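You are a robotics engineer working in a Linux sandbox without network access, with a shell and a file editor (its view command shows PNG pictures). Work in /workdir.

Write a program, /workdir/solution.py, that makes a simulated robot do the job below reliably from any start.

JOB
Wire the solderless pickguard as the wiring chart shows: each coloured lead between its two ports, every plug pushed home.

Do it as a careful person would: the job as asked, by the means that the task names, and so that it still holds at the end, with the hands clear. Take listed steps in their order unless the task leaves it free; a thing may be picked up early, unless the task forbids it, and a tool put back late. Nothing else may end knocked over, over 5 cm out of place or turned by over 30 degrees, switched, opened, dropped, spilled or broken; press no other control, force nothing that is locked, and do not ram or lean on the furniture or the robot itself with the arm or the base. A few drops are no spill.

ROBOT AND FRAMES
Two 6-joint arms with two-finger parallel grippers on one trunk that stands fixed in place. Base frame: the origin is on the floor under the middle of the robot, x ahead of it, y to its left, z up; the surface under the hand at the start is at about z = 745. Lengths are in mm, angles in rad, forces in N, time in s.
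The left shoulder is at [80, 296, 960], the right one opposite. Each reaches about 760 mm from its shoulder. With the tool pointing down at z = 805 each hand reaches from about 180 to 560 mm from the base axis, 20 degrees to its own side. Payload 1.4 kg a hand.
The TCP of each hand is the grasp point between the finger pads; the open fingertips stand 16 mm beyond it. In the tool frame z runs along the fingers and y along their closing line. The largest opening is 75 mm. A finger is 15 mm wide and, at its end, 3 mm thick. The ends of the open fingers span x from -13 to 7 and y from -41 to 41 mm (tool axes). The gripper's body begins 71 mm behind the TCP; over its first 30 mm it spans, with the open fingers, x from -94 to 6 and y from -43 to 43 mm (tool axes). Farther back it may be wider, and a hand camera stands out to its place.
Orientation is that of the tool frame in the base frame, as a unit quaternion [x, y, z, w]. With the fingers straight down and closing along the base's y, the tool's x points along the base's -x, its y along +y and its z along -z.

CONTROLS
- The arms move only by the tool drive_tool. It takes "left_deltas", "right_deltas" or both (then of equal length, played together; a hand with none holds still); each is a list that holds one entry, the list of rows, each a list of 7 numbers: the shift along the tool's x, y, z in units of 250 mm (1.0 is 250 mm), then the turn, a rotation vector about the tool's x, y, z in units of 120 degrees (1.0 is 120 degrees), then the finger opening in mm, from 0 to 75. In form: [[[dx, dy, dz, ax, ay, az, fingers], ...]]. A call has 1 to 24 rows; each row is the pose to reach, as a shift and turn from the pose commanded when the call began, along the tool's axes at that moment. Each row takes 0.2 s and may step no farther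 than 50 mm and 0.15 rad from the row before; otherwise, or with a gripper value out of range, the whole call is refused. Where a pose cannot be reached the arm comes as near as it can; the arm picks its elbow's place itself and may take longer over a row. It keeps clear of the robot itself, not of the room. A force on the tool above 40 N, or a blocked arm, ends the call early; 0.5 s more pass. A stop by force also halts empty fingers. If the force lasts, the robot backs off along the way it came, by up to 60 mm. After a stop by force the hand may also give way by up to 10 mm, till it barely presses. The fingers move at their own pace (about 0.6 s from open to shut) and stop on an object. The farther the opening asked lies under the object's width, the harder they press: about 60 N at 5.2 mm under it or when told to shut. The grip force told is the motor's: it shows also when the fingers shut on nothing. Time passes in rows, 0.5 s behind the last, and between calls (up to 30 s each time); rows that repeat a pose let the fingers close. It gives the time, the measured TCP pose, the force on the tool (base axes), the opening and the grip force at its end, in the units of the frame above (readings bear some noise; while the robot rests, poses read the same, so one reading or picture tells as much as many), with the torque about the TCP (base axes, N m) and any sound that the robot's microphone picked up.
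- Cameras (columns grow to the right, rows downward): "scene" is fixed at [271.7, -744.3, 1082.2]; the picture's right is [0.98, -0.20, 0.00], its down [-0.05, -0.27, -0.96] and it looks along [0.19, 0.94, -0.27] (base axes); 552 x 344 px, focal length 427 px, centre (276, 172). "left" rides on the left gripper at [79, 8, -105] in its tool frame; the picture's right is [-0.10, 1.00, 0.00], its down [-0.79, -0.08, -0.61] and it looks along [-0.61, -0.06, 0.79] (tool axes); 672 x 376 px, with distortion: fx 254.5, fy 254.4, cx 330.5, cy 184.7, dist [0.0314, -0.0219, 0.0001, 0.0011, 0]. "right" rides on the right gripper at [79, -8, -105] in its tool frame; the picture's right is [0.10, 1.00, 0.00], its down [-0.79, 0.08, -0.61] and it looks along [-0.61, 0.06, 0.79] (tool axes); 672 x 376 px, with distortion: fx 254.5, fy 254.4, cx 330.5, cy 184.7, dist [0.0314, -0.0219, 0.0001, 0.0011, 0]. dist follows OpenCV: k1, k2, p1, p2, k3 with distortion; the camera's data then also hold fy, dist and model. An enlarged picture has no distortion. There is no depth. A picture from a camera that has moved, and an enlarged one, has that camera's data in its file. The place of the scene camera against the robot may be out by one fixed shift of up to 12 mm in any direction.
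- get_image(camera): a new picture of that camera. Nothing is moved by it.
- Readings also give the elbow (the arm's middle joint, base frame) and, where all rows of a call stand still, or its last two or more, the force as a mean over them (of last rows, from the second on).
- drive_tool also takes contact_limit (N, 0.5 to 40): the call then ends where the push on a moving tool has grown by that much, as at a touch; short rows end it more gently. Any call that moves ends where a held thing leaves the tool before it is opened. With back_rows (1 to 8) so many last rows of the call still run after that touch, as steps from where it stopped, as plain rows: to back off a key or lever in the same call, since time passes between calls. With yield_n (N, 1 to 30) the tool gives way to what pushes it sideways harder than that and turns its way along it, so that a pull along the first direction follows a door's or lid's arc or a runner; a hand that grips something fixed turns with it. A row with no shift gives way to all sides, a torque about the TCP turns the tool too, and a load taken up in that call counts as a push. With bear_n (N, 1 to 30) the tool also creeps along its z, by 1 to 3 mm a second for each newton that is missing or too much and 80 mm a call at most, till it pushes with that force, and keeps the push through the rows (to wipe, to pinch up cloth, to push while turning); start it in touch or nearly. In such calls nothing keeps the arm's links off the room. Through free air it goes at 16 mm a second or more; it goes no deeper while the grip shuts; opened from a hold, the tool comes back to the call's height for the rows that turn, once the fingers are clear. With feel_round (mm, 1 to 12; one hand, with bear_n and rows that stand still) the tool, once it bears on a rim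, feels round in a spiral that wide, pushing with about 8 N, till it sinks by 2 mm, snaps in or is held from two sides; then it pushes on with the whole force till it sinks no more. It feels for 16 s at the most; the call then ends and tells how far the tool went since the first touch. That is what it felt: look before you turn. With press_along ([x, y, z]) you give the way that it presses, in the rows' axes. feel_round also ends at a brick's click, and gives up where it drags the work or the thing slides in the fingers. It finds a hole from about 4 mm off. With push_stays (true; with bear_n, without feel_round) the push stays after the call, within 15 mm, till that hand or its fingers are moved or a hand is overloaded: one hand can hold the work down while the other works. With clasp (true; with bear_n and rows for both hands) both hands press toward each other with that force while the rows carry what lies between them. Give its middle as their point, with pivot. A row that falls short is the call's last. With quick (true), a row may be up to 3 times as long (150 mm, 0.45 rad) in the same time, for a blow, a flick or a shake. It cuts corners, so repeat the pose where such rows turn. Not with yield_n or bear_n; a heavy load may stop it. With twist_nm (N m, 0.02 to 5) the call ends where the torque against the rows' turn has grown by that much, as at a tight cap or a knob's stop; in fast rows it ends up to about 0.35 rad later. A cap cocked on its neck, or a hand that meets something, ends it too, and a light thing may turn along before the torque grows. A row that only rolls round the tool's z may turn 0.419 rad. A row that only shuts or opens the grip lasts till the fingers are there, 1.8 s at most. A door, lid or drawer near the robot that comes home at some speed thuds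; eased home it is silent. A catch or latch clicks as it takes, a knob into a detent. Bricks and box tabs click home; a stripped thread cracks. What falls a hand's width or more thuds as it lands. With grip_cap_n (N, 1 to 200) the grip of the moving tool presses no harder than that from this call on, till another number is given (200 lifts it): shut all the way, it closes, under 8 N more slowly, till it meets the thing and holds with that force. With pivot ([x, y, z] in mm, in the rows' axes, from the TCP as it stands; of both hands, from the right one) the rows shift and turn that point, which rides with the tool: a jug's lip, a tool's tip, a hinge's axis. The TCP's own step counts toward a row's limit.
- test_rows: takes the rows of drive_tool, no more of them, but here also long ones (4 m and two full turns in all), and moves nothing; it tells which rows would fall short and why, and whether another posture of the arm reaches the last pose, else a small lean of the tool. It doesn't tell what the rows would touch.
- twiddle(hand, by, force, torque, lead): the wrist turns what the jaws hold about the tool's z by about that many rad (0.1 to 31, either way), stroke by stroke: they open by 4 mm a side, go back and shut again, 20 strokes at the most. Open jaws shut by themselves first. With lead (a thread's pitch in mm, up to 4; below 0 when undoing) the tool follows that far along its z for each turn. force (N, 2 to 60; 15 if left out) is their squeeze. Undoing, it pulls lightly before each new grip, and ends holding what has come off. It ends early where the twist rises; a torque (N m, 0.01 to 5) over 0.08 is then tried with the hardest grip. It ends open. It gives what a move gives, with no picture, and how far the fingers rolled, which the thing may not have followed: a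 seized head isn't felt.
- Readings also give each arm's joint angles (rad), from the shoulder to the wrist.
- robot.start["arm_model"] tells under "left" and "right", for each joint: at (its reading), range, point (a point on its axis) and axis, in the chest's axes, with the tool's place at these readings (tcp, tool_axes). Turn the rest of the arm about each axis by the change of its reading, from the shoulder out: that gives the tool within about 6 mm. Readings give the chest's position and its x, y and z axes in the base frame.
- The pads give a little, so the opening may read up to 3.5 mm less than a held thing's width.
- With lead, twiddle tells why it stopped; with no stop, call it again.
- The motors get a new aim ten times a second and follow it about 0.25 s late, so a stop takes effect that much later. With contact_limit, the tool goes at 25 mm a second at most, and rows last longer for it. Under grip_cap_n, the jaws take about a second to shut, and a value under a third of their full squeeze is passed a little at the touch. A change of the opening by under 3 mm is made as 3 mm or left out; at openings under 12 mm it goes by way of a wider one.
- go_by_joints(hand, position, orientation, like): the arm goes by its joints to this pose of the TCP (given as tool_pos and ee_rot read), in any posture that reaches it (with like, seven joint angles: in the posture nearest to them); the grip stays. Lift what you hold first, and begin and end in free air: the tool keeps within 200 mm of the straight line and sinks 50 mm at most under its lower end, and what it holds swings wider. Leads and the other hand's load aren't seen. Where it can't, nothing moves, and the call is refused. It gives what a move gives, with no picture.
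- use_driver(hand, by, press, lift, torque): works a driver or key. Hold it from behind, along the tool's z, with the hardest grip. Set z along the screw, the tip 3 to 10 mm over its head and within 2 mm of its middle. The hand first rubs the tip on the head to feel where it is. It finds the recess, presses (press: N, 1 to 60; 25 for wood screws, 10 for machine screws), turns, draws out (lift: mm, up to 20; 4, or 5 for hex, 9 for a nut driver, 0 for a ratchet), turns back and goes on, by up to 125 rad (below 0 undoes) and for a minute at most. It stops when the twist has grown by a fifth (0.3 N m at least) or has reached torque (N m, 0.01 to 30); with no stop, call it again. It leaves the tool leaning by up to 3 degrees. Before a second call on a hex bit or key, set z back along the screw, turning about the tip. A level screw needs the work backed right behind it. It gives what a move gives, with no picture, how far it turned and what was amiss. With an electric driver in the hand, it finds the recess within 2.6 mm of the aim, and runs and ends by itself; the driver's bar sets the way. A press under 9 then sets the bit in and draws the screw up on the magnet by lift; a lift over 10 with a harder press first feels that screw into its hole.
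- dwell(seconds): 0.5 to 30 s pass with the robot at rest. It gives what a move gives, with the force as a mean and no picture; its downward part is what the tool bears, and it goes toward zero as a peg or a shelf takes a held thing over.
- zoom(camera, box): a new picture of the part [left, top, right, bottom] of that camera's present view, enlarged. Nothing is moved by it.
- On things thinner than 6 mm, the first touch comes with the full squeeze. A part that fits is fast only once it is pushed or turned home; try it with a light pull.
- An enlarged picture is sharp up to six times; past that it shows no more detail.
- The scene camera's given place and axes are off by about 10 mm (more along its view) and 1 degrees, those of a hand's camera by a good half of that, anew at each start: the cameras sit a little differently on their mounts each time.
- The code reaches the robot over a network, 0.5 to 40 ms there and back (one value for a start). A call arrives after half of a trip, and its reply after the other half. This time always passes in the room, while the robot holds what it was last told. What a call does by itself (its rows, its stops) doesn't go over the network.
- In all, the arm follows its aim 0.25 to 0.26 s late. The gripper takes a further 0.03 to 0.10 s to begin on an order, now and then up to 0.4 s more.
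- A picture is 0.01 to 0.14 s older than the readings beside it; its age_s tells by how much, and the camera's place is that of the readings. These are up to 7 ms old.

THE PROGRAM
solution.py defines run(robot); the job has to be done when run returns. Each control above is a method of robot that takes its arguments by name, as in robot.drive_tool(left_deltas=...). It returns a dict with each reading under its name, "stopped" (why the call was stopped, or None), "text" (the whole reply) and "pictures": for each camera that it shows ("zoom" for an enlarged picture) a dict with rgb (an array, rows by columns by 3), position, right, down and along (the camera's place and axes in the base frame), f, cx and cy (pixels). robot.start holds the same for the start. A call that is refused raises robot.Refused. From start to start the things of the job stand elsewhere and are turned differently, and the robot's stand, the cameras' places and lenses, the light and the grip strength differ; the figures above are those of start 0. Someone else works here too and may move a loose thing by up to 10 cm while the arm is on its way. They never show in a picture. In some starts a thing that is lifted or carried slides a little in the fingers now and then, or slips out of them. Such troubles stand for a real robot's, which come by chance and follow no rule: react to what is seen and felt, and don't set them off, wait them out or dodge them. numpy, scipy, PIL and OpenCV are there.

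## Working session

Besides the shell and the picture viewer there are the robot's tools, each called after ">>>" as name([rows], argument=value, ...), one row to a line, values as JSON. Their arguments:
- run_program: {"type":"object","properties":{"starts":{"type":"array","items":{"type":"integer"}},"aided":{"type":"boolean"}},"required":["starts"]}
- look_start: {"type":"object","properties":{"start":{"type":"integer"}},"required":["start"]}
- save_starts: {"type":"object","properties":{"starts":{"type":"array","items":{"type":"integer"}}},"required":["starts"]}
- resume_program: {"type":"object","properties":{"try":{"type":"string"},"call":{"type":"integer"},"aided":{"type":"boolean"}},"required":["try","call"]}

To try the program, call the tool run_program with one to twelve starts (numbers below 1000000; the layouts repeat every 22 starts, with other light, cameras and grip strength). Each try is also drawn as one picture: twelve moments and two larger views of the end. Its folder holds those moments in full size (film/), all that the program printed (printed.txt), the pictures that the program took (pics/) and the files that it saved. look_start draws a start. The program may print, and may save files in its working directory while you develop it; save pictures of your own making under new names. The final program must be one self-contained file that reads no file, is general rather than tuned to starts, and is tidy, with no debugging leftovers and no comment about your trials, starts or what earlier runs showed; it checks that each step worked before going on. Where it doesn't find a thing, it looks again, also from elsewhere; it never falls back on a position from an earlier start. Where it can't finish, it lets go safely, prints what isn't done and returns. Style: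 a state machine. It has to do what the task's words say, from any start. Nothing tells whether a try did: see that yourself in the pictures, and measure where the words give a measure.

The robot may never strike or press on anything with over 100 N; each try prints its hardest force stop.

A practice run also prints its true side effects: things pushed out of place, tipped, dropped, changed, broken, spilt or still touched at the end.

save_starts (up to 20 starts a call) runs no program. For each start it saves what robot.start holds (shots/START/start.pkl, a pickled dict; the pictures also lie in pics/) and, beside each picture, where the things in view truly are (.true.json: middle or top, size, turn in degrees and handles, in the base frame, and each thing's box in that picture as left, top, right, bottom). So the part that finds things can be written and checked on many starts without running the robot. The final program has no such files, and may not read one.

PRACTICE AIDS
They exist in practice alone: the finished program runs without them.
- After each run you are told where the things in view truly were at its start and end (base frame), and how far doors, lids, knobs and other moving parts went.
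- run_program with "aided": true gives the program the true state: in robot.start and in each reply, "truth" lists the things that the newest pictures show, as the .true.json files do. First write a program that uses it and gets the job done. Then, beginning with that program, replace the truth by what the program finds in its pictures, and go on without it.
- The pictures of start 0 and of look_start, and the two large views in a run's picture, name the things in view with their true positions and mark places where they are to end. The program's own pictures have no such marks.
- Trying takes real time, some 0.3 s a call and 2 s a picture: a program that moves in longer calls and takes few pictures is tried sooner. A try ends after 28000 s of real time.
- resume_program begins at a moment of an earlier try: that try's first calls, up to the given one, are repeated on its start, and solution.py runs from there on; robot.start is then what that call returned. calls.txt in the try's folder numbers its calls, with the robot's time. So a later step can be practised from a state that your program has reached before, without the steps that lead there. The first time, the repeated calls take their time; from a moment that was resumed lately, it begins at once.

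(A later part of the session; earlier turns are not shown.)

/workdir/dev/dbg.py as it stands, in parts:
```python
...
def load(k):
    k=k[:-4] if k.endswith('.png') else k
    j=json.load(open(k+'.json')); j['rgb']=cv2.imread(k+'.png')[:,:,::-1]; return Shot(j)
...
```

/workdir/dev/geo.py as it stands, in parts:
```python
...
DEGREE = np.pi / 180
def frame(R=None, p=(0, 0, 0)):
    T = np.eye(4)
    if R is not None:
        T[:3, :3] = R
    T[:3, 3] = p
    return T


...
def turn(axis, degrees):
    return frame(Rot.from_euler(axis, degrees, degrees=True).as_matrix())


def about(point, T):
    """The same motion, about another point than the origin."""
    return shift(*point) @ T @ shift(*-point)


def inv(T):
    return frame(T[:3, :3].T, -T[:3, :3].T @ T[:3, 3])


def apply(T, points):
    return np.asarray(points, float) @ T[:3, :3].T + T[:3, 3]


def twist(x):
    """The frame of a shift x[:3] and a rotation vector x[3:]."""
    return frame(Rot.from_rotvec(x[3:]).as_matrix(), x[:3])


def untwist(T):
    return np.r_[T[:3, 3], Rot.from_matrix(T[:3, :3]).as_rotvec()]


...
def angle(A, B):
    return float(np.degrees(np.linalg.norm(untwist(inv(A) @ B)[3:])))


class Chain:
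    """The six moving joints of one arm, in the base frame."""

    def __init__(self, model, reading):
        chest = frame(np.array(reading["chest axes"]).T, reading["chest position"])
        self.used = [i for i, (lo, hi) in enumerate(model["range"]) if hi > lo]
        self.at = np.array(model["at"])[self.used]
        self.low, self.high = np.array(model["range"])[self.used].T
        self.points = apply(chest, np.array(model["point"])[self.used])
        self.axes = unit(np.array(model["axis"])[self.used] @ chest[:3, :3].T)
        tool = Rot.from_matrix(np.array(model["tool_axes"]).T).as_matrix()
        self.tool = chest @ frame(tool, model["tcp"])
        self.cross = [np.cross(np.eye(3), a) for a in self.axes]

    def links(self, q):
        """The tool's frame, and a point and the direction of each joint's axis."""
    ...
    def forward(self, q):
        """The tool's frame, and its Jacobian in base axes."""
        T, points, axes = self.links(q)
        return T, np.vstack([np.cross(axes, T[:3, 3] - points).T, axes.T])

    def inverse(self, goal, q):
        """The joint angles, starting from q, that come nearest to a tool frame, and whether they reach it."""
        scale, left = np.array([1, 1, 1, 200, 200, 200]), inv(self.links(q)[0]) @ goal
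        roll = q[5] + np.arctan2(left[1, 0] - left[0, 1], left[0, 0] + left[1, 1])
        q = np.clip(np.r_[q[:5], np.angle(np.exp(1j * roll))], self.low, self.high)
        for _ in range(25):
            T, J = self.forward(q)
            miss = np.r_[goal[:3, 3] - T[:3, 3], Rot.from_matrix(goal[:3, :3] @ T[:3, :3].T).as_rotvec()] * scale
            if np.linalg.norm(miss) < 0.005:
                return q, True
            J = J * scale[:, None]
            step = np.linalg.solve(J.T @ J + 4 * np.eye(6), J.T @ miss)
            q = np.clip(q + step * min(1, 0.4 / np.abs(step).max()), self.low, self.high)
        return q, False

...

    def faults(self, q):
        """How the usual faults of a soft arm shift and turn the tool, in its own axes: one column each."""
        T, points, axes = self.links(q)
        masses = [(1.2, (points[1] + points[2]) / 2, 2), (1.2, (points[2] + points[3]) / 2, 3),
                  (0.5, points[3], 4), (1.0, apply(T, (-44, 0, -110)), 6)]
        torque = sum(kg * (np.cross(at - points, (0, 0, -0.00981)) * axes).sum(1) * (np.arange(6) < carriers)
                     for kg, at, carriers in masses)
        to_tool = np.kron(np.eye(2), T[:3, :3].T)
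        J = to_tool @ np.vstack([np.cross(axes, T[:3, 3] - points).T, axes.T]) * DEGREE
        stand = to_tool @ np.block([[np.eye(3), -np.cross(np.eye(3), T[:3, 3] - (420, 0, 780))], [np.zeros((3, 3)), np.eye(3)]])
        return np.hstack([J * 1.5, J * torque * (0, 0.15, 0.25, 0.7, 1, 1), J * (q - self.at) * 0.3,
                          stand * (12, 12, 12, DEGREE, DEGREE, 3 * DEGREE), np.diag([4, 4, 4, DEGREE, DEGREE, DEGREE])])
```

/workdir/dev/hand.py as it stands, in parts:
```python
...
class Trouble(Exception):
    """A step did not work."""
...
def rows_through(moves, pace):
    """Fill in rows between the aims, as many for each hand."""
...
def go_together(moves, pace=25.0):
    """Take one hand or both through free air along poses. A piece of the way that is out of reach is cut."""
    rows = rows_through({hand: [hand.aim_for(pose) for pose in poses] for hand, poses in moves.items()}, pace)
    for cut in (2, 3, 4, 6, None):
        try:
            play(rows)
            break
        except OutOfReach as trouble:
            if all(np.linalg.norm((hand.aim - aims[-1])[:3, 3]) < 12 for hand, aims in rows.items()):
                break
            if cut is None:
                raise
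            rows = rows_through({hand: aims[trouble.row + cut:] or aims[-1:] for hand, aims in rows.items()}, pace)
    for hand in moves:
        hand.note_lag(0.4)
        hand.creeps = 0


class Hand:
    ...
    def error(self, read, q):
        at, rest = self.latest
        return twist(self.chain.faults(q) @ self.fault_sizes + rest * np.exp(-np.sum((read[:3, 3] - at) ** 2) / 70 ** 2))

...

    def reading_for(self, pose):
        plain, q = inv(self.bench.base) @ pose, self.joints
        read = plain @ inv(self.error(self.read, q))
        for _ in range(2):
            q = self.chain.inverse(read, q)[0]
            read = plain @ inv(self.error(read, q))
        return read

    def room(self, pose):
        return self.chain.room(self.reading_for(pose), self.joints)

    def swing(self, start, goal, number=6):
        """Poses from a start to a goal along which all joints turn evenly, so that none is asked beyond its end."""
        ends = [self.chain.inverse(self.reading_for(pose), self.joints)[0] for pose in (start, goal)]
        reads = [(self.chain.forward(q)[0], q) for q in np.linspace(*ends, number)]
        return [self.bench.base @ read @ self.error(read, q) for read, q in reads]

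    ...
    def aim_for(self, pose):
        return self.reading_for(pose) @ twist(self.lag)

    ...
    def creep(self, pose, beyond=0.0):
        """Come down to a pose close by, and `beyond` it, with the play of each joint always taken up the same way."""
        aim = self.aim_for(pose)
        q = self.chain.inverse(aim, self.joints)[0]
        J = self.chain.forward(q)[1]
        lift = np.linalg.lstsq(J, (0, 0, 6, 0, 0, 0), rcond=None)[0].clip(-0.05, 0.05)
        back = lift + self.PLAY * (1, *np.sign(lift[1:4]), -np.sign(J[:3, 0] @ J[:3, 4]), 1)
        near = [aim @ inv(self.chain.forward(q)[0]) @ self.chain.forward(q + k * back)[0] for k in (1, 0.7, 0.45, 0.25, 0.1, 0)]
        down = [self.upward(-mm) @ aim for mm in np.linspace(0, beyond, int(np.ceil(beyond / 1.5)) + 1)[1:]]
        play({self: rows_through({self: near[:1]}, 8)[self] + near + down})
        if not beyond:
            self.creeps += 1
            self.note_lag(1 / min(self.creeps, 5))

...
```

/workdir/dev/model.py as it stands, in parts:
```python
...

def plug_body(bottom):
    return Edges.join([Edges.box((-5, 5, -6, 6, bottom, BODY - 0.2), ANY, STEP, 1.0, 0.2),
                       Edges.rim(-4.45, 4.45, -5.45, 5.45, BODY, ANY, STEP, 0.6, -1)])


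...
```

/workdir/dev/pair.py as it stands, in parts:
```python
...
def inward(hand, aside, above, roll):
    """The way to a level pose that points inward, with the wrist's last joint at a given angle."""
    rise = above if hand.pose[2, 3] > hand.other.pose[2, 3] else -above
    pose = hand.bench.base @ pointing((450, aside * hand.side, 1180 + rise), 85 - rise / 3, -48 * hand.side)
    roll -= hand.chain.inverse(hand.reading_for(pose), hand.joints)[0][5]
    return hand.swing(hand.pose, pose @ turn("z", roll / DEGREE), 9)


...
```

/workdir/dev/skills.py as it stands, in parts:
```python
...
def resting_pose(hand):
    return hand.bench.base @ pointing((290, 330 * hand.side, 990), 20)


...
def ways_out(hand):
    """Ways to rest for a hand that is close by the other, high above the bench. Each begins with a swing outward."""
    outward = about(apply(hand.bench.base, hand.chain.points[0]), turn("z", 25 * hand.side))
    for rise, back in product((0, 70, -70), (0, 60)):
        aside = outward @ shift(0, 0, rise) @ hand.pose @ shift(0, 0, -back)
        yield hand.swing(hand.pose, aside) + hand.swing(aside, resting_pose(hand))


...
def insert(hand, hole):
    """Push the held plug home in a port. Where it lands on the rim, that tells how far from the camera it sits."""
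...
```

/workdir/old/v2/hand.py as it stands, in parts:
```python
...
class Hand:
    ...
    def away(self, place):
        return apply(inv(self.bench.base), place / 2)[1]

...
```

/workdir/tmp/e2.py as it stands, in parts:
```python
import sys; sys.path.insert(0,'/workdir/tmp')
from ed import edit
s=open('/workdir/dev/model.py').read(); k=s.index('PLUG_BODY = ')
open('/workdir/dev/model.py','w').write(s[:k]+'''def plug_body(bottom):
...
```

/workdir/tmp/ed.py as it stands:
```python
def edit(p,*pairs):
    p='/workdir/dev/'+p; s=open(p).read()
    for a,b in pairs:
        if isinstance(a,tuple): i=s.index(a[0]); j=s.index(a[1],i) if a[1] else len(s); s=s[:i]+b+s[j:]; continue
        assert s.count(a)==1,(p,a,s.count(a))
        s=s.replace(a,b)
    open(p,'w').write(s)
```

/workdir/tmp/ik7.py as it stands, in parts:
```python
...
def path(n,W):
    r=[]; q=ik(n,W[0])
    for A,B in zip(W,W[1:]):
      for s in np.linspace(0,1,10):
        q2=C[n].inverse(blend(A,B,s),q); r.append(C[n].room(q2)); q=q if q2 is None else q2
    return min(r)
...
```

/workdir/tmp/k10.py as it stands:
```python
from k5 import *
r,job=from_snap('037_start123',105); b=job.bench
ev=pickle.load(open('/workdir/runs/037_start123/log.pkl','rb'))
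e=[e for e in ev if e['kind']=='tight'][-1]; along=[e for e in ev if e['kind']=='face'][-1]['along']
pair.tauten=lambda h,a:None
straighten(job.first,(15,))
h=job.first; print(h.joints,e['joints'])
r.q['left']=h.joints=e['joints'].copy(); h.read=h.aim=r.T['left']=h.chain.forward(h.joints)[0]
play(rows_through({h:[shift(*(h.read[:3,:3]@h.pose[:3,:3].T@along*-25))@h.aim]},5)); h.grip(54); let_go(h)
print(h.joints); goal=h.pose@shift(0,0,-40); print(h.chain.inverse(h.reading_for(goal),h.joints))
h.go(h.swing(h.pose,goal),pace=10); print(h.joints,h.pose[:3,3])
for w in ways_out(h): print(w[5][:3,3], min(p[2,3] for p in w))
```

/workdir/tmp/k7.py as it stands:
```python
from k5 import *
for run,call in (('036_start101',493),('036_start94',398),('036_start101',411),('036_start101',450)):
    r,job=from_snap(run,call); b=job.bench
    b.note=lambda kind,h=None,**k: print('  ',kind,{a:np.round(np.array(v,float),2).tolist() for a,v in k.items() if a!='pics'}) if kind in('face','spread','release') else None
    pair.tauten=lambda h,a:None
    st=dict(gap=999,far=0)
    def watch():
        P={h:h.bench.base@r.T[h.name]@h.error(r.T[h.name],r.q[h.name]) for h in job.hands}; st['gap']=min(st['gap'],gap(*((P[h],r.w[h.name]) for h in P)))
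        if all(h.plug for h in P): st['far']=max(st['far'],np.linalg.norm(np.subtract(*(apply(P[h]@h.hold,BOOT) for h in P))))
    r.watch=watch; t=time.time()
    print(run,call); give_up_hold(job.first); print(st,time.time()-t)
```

```bash
cd /workdir && grep -n "inverse\|\.room(" dev/*.py | grep -v "hand.room\|holder.room" && python - <<'E'
import sys; sys.path.insert(0,'/workdir/tmp')
from ed import edit
edit('geo.py',('''    """The six moving joints of one arm, in the base frame."""
''','''    """The six moving joints of one arm, in the base frame: a swivel, three hinges in one plane, a yaw and a roll."""

    LEVEL = np.array([0, 0, np.pi / 2, 0, np.pi / 2, 0])
'''),
('''        self.cross = [np.cross(np.eye(3), a) for a in self.axes]
''','''        self.cross = [np.cross(np.eye(3), a) for a in self.axes]
        self.level = self.links(self.LEVEL)
'''),
(('    def inverse(','    def faults('),'''    def solve(self, goal):
        """The joint angles for a tool frame, whatever their ranges. The elbow is straight if it is too far away."""
        tool, points, axes = self.level
        motion, wrist = goal @ inv(tool), np.r_[points[4, :2], points[5, 2]]
        x, y, _ = apply(motion, wrist) - points[0]
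        motion = about(points[0], turn("z", -np.arctan2(y, x) / DEGREE)) @ motion
        R = motion[:3, :3]
        pitch, yaw, roll = np.arctan2(-R[2, 0], R[0, 0]), np.arcsin(R[1, 0].clip(-1, 1)), np.arctan2(-R[1, 2], R[1, 1])
        shoulder, elbow, hinge, start, end = np.vstack([points[1:4], wrist, apply(motion, wrist)]) @ (1, 0, -1j)
        upper, lower, span = elbow - shoulder, hinge - elbow, end - (start - hinge) * np.exp(1j * pitch) - shoulder
        cosine = (abs(span) ** 2 - abs(upper) ** 2 - abs(lower) ** 2) / (2 * abs(upper * lower))
        bend = np.arccos(cosine.clip(-1, 1)) - np.angle(lower / upper)
        lift = np.angle(span / (upper + lower * np.exp(1j * bend)))
        senses = np.sign(axes[range(6), (2, 1, 1, 1, 2, 0)])
        return self.LEVEL + senses * (np.arctan2(y, x), lift, bend, pitch - lift - bend, yaw, roll)

    def inverse(self, goal):
        """The joint angles within their ranges that come nearest to a tool frame."""
        q, scale = self.solve(goal).clip(self.low, self.high), np.array([1, 1, 1, 200, 200, 200])
        for _ in range(6):
            T, J = self.forward(q)
            miss = np.r_[goal[:3, 3] - T[:3, 3], Rot.from_matrix(goal[:3, :3] @ T[:3, :3].T).as_rotvec()] * scale
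            if np.linalg.norm(miss) < 0.5:
                break
            J = J * scale[:, None]
            J *= np.where(miss @ J > 0, q < self.high, q > self.low)
            damping = 100 * np.linalg.norm(miss) * np.eye(6)
            q = np.clip(q + np.linalg.solve(J.T @ J + damping, miss @ J), self.low, self.high)
        return q

    def room(self, goal):
        """How far the joints are from their ends, and the elbow from straight, in rad; negative if out of reach."""
        q = self.solve(goal)
        return min(*(q - self.low), *(self.high - q), q[2] - 0.5)

'''))
edit('hand.py',(('    def reading_for(','    def swing('),'''    def reading_for(self, pose):
        read = plain = inv(self.bench.base) @ pose
        for _ in range(2):
            read = plain @ inv(self.error(read, self.chain.solve(read).clip(self.chain.low, self.chain.high)))
        return read

    def room(self, pose):
        return self.chain.room(self.reading_for(pose))

'''),('self.chain.inverse(self.reading_for(pose), self.joints)[0] for','self.chain.inverse(self.reading_for(pose)) for'),
('self.chain.inverse(aim, self.joints)[0]','self.chain.inverse(aim)'))
edit('pair.py',('''    roll -= hand.chain.inverse(hand.reading_for(pose), hand.joints)[0][5]
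    return hand.swing(hand.pose, pose @ turn("z", roll / DEGREE), 9)''','''    roll -= hand.chain.solve(hand.reading_for(pose))[5]
    return hand.swing(hand.pose, pose @ turn("z", -hand.side * roll / DEGREE), 9)'''))
E
cd tmp; cat > ik.py <<'E'
from kin import *
import glob
rng=np.random.default_rng(0)
for f in sorted(glob.glob('/workdir/shots/*/start.pkl'))[:3]:
  S=pickle.load(open(f,'rb'))
  for n in('left','right'):
    c=Chain(S['arm_model'][n],S); err=[]; pe=[]; t=time.time(); far=[]
    for k in range(500):
        q=rng.uniform(np.maximum(c.low,(-1.5,-.8,.4,-9,.15,-9)),np.minimum(c.high,(1.5,1.2,2.4,9,3.,9))); T=c.forward(q)[0]
        if T[0,3]<200 or T[2,3]<740: continue
        s=c.solve(T); err.append(np.abs(s-q).max()); pe.append(np.linalg.norm((c.forward(s)[0]-T)[:3,3]))
        G=T@twist(rng.normal(0,(30,30,30,.2,.2,.2))); U=c.forward(c.inverse(G))[0]; far.append((np.linalg.norm((U-G)[:3,3]),angle(U,G)))
    print(n,len(err),np.percentile(err,(50,99,100)),np.percentile(pe,(50,99,100)),'nearest',np.percentile(far,(50,90,99,100),axis=0).T.ravel())
t=time.time(); [c.solve(T) for _ in range(1000)]; print(time.time()-t)
E
OMP_NUM_THREADS=1 python ik.py
```

```text
dev/geo.py:103:    def inverse(self, goal, q):
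dev/geo.py:120:        q, reached = self.inverse(goal, q)
dev/hand.py:139:            q = self.chain.inverse(read, q)[0]
dev/hand.py:144:        return self.chain.room(self.reading_for(pose), self.joints)
dev/hand.py:148:        ends = [self.chain.inverse(self.reading_for(pose), self.joints)[0] for pose in (start, goal)]
dev/hand.py:185:        q = self.chain.inverse(aim, self.joints)[0]
dev/pair.py:215:    roll -= hand.chain.inverse(hand.reading_for(pose), hand.joints)[0][5]
left 313 [0.   0.01 6.29] [0.11 0.23 0.23] nearest [  0.14  18.65 143.68 353.17   0.03   6.97  54.31 114.68]
right 309 [0.   2.9  3.15] [0.2  0.38 0.41] nearest [  0.25  20.16 142.92 188.11   0.04   8.35  45.4   87.28]
left 327 [0.   0.   3.32] [0.12 0.2  0.21] nearest [  0.15  19.71  67.65 312.18   0.02   6.76  32.22 121.02]
right 316 [0.   0.   0.01] [0.17 0.25 0.27] nearest [  0.19  18.29 100.21 212.05   0.02   6.92  33.25 127.83]
left 312 [0.   0.   3.14] [0.17 0.26 0.28] nearest [  0.2   16.45 120.2  169.38   0.03   6.9   22.35  65.2 ]
right 329 [0.   0.   3.49] [0.21 0.42 0.46] nearest [  0.25  12.76 125.63 269.63   0.04   5.67  44.41  97.8 ]
0.07873272895812988
```

```bash
cd /workdir && python - <<'E'
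import sys; sys.path.insert(0,'/workdir/tmp')
from ed import edit
edit('geo.py',(('    def inverse(','    def room('),'''    def miss(self, q, goal):
        """The shift and turn that the tool still needs to reach a frame, and their Jacobian; a rad counts as 200 mm."""
        T, J = self.forward(q)
        scale = np.array([1, 1, 1, 200, 200, 200])
        return np.r_[(goal - T)[:3, 3], untwist(goal @ inv(T))[3:]] * scale, J * scale[:, None]

    def inverse(self, goal, q):
        """The joint angles within their ranges that come nearest to a tool frame. If it is far out of reach, near q."""
        q = min(self.solve(goal).clip(self.low, self.high), q, key=lambda q: np.linalg.norm(self.miss(q, goal)[0]))
        for _ in range(10):
            miss, J = self.miss(q, goal)
            if np.linalg.norm(miss) < 0.5:
                break
            J *= np.where(miss @ J > 0, q < self.high, q > self.low)
            damping = 100 * np.linalg.norm(miss) * np.eye(6)
            q = np.clip(q + np.linalg.solve(J.T @ J + damping, miss @ J), self.low, self.high)
        return q

'''))
edit('hand.py',('self.chain.inverse(self.reading_for(pose)) for','self.chain.inverse(self.reading_for(pose), self.joints) for'),
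('self.chain.inverse(aim)','self.chain.inverse(aim, self.joints)'))
E
cd tmp; sed -i 's/c.inverse(G)/c.inverse(G,q)/' ik.py; OMP_NUM_THREADS=1 python ik.py
```

```text
left 313 [0.   0.01 6.29] [0.11 0.23 0.23] nearest [ 0.14 15.58 43.54 52.05  0.03  6.67 16.35 26.97]
right 309 [0.   2.9  3.15] [0.2  0.38 0.41] nearest [ 0.25 16.89 32.21 60.23  0.04  7.18 15.34 21.15]
left 327 [0.   0.   3.32] [0.12 0.2  0.21] nearest [ 0.15 18.3  45.18 53.43  0.02  6.65 16.08 20.59]
right 316 [0.   0.   0.01] [0.17 0.25 0.27] nearest [ 0.19 16.57 38.03 95.98  0.02  6.96 18.07 19.72]
left 312 [0.   0.   3.14] [0.17 0.26 0.28] nearest [  0.2   14.44  42.3  112.84   0.03   6.85  15.46  22.64]
right 329 [0.   0.   3.49] [0.21 0.42 0.46] nearest [ 0.25 11.74 34.64 51.82  0.04  5.67 18.68 31.21]
0.06506991386413574
```

```bash
cd /workdir; ls shots/0/pics | head; python - <<'E'
import json,glob
seen=set()
for f in glob.glob('/workdir/shots/0/pics/*.true.json'):
    d=json.load(open(f))
    for t in (d if isinstance(d,list) else d.get('things',d)):
        s=json.dumps({k:v for k,v in t.items() if k!='box'})
        if s not in seen and 'plug' not in s and 'lead' not in s: seen.add(s); print(s[:250])
E
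```

```text
000_left.json
000_left.png
000_left.true.json
000_right.json
000_right.png
000_right.true.json
000_scene.json
000_scene.png
000_scene.true.json
```

View /workdir/start0/pics/000_scene.png

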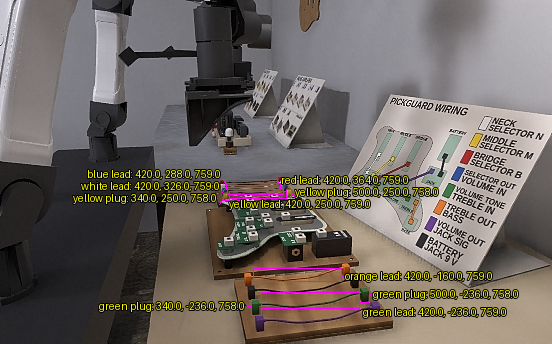

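```bash
cd /workdir; python - <<'E'
import json,numpy as np,cv2,pickle
S=pickle.load(open('shots/0/start.pkl','rb')); c=S['pictures']['scene']
cv2.imwrite('tmp/m.png',cv2.resize(np.array(c['rgb'])[60:344,270:552,::-1],None,fx=3,fy=3,interpolation=cv2.INTER_CUBIC))
E
```

```text
(no output)
```

View /workdir/tmp/m.png

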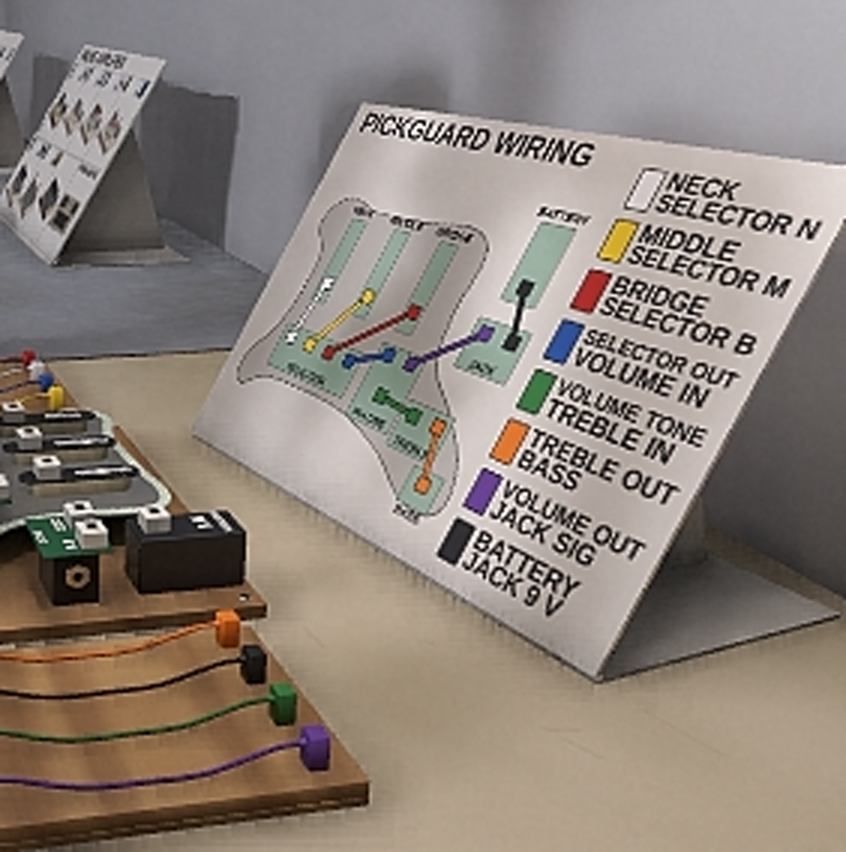

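```bash
cd /workdir; python - <<'E'
import numpy as np,pickle
S=pickle.load(open('shots/0/start.pkl','rb')); c=S['pictures']['scene']
P=np.array(c['position'])
def ray(u,v): u=u/3+270; v=v/3+60; return np.array(c['along'])+np.array(c['right'])*(u-c['cx'])/c['f']+np.array(c['down'])*(v-c['cy'])/c['f']
def on(u,v,k,val): d=ray(u,v); return P+d*(val-P[k])/d[k]
B=np.array([420,45,739])
a,b=on(192,435,2,739),on(598,680,2,739); print(a-B,b-B, on(368,803,2,739)-B)
print(on(360,103,1,a[1])-B,on(865,168,1,b[1])-B)
E
```

```text
[168.86006462  92.31938195   0.        ] [ 252.70961274 -286.51415487    0.        ] [  93.84184273 -355.24021446    0.        ]
[288.41419357  92.31938195 250.19234549] [ 356.20443829 -286.51415487  255.30468292]
```

```bash
cd /workdir && python - <<'E'
import sys; sys.path.insert(0,'/workdir/tmp')
from ed import edit
edit('model.py',('''def plug_body(bottom):''','''def strikes(pose):
    """Whether a gripper at a pose would be down in the bench, or in the chart that leans behind the board."""
    x, _, z = apply(pose, [(0, 0, 16), *product((-94, 7), (-51, 51), (-55, -200)), *product([100], (-34, 34), (-80, -135))]).T
    return ((z < -4) | (z < 275) & (x > 150 + 0.45 * z)).any()


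def plug_body(bottom):'''))
edit('hand.py',('''        return self.chain.room(self.reading_for(pose))''','''        return -1 if strikes(pose) else self.chain.room(self.reading_for(pose))'''),
('''    rows = rows_through({hand: [hand.aim_for(pose) for pose in poses] for hand, poses in moves.items()}, pace)
''','''    if any(strikes(pose) for poses in moves.values() for pose in poses):
        raise Trouble("a hand would strike the bench or the chart")
    rows = rows_through({hand: [hand.aim_for(pose) for pose in poses] for hand, poses in moves.items()}, pace)
'''))
edit('skills.py',('''        yield hand.swing(hand.pose, aside) + hand.swing(aside, resting_pose(hand))
''','''        if rise == back == 0 or hand.room(aside) > 0:
            yield hand.swing(hand.pose, aside) + hand.swing(aside, resting_pose(hand))
'''))
E
cd tmp; OMP_NUM_THREADS=1 python k10.py; OMP_NUM_THREADS=1 python k7.py;  OMP_NUM_THREADS=1 python k1.py | cut -c1-200
```

```text
036_start101 493Traceback (most recent call last):
  File "/workdir/tmp/k10.py", line 6, in <module>
    straighten(job.first,(15,))
    ~~~~~~~~~~^^^^^^^^^^^^^^^^^
  File "/workdir/dev/pair.py", line 251, in straighten
    along = face_each_other(giver, eased(giver, overbent(giver.plug.hanging), limit), eased(giver.other, STRAIGHT, 20 + limit))
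  File "/workdir/dev/pair.py", line 200, in face_each_other
    keeping = list(ways_to_point(keeper, kept_leaving, middle - 62 * along, along))
  File "/workdir/dev/pair.py", line 171, in ways_to_point
    if hand.room(goal) > 0.15:
       ~~~~~~~~~^^^^^^
  File "/workdir/dev/hand.py", line 144, in room
    return -1 if strikes(pose) else self.chain.room(self.reading_for(pose))
                                                    ~~~~~~~~~~~~~~~~^^^^^^
  File "/workdir/dev/hand.py", line 140, in reading_for
    read = plain @ inv(self.error(read, self.chain.solve(read).clip(self.chain.low, self.chain.high)))
                                        ~~~~~~~~~~~~~~~~^^^^^^
  File "/workdir/dev/geo.py", line 108, in solve
    tool, points, axes = self.level
                         ^^^^^^^^^^
AttributeError: 'Chain' object has no attribute 'level'
Traceback (most recent call last):
  File "/workdir/tmp/k7.py", line 11, in <module>
    print(run,call); give_up_hold(job.first); print(st,time.time()-t)
                     ~~~~~~~~~~~~^^^^^^^^^^^
  File "/workdir/dev/pair.py", line 261, in give_up_hold
    if not straighten(giver, (0, 15)):
           ~~~~~~~~~~^^^^^^^^^^^^^^^^
  File "/workdir/dev/pair.py", line 251, in straighten
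    along = face_each_other(giver, eased(giver, overbent(giver.plug.hanging), limit), eased(giver.other, STRAIGHT, 20 + limit))
  File "/workdir/dev/pair.py", line 200, in face_each_other
    keeping = list(ways_to_point(keeper, kept_leaving, middle - 62 * along, along))
  File "/workdir/dev/pair.py", line 171, in ways_to_point
    if hand.room(goal) > 0.15:
       ~~~~~~~~~^^^^^^
  File "/workdir/dev/hand.py", line 144, in room
    return -1 if strikes(pose) else self.chain.room(self.reading_for(pose))
                                                    ~~~~~~~~~~~~~~~~^^^^^^
  File "/workdir/dev/hand.py", line 140, in reading_for
    read = plain @ inv(self.error(read, self.chain.solve(read).clip(self.chain.low, self.chain.high)))
                                        ~~~~~~~~~~~~~~~~^^^^^^
  File "/workdir/dev/geo.py", line 108, in solve
    tool, points, axes = self.level
                         ^^^^^^^^^^
AttributeError: 'Chain' object has no attribute 'level'
Traceback (most recent call last):
  File "/workdir/tmp/k1.py", line 23, in <module>
    for side,hk,u,spin in [(0,'back',(1,0,.17),0),(1,'back',(1,0,.17),0),(0,'back',(.6,.7,.4),0),(1,'top0',(.7,0,-.7),0),(1,'sq',(.7,0,-.7),30),(0,'sq',(.2,.95,0),0),(0,'sq',(.2,-.95,0),0),(0,'side',(1,0,.17),90),(1,'side',(.5,.5,-.7),90),(0,'sq',(1,0,.17),180),(0,'sq',(0,0,-1),0),(0,'sq',(0.1,0,1),0)]: trial(side,hk,u,spin)
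                                                                                                                                                                                                                                                                                                                 ~~~~~^^^^^^^^^^^^^^^^
  File "/workdir/tmp/k1.py", line 4, in trial
    r,job=make(); H=job.hands[side]; C=H.other; b=job.bench; H.plug=b.plugs[0]; H.hold=HOLDS[hk]; H.square=hk=='sq'; H.opening=0
          ~~~~^^
  File "/workdir/tmp/kin.py", line 31, in make
    go_together({h:[resting_pose(h)] for h in job.hands}); return r,job
    ~~~~~~~~~~~^^^^^^^^^^^^^^^^^^^^^^^^^^^^^^^^^^^^^^^^^^
  File "/workdir/dev/hand.py", line 71, in go_together
    play(rows)
    ~~~~^^^^^^
  File "/workdir/dev/hand.py", line 38, in play
    reply = lead.robot.drive_tool(**{f"{hand.name}_deltas": [[hand.row(aim) for aim in part]] for hand, part in parts.items()})
  File "/workdir/tmp/kin.py", line 17, in drive_tool
    g=T0[n]@twist(np.array(r[i][:6])*([250]*3+[2*np.pi/3]*3)); q,ok=s.ch[n].inverse(g,s.q[n]); s.w[n]=max(r[i][6],10.8)
                                                               ^^^^
ValueError: too many values to unpack (expected 2)
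```

```bash
cd /workdir; ls; ls dev tmp; wc -l dev/*.py; cat solution.py; cat tmp/devstub.py
```

```text
dev
old
pics
runs
shots
solution.py
start0
tmp
dev:
__pycache__
bench.py
dbg.py
devlog.py
geo.py
hand.py
head.txt
machine.py
model.py
pair.py
plan.py
plugs.py
skills.py
vision.py
xp.py

tmp:
a.png
ar.py
ar2.py
ar3.pkl
ar3.py
ar4.py
ar5.py
b.png
build.py
cand0.pkl
cand1.pkl
ch.py
col.py
col2.py
d0.png
d01.png
d02.png
d1.png
d2.png
devstub.py
e1.py
e2.py
ed.py
el.py
el2.py
el3.py
el4.py
em.py
fb.py
good.pkl
hg.py
hi.py
holds.pkl
holds.py
hp.py
hp2.py
hp3.py
ik.py
ik2.py
ik3.py
ik4.py
ik5.py
ik6.py
ik7.py
ik8.py
ins.py
k1.log
k1.py
k10.py
k2.py
k3.py
k4.py
k5.py
k6.py
k7.py
k8.py
k9.py
kin.py
lg.py
lint.py
ln.py
lo0.py
lo1.py
lo1a.txt
lo1b.txt
lo2.py
lo3.py
lo4.py
lo5.py
lo6.py
lo7.py
lo8.py
lo9.py
loose.pkl
lp.py
lu.py
lv.py
lv0.log
lv1.log
lw.py
m.png
m1.png
m2.png
m_left0.png
m_left1.png
m_right0.png
m_right1.png
m_scene0.png
m_scene1.png
mo.py
mont.py
neg.py
new0.pkl
new1.pkl
o.png
o786.png
oor.py
ov.py
pf.py
pl.py
pl2.py
pl_after.txt
pl_before.txt
port_010.png
port_027.png
port_052.png
port_056.png
pt.py
pv.py
q.py
reg.pkl
rg.py
rp.py
s.sh
sim.py
sol.py
sol_seq.py
st.py
startcams.pkl
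t1.py
t2.py
t3.py
tr.py
tw.py
wk.py
z.py
   127 dev/bench.py
    18 dev/dbg.py
    77 dev/devlog.py
   156 dev/geo.py
   274 dev/hand.py
   288 dev/machine.py
   221 dev/model.py
   347 dev/pair.py
   158 dev/plan.py
   204 dev/plugs.py
   281 dev/skills.py
   151 dev/vision.py
    64 dev/xp.py
  2366 total
import sys; sys.path.insert(0,'/workdir/dev')
from devlog import *
import plan; plan.Planner.order=lambda s: ['purple'] if s.to_base[0,3]<395 else ['red']
def hook(kind,job,state):
    if kind=='trouble':
        scene(job,(0,0,200),1.0)
        if sum(job.setbacks.values())>=6: raise StopIteration
def run(robot): launch(robot,hook)
import sys; sys.path.insert(0,'/workdir/dev')
from devlog import *
def hook(kind,job,state):
    if kind=='trouble':
        scene(job,(0,0,200),1.0)
        if sum(job.setbacks.values())>=6: raise StopIteration
def run(robot): launch(robot,hook)
```

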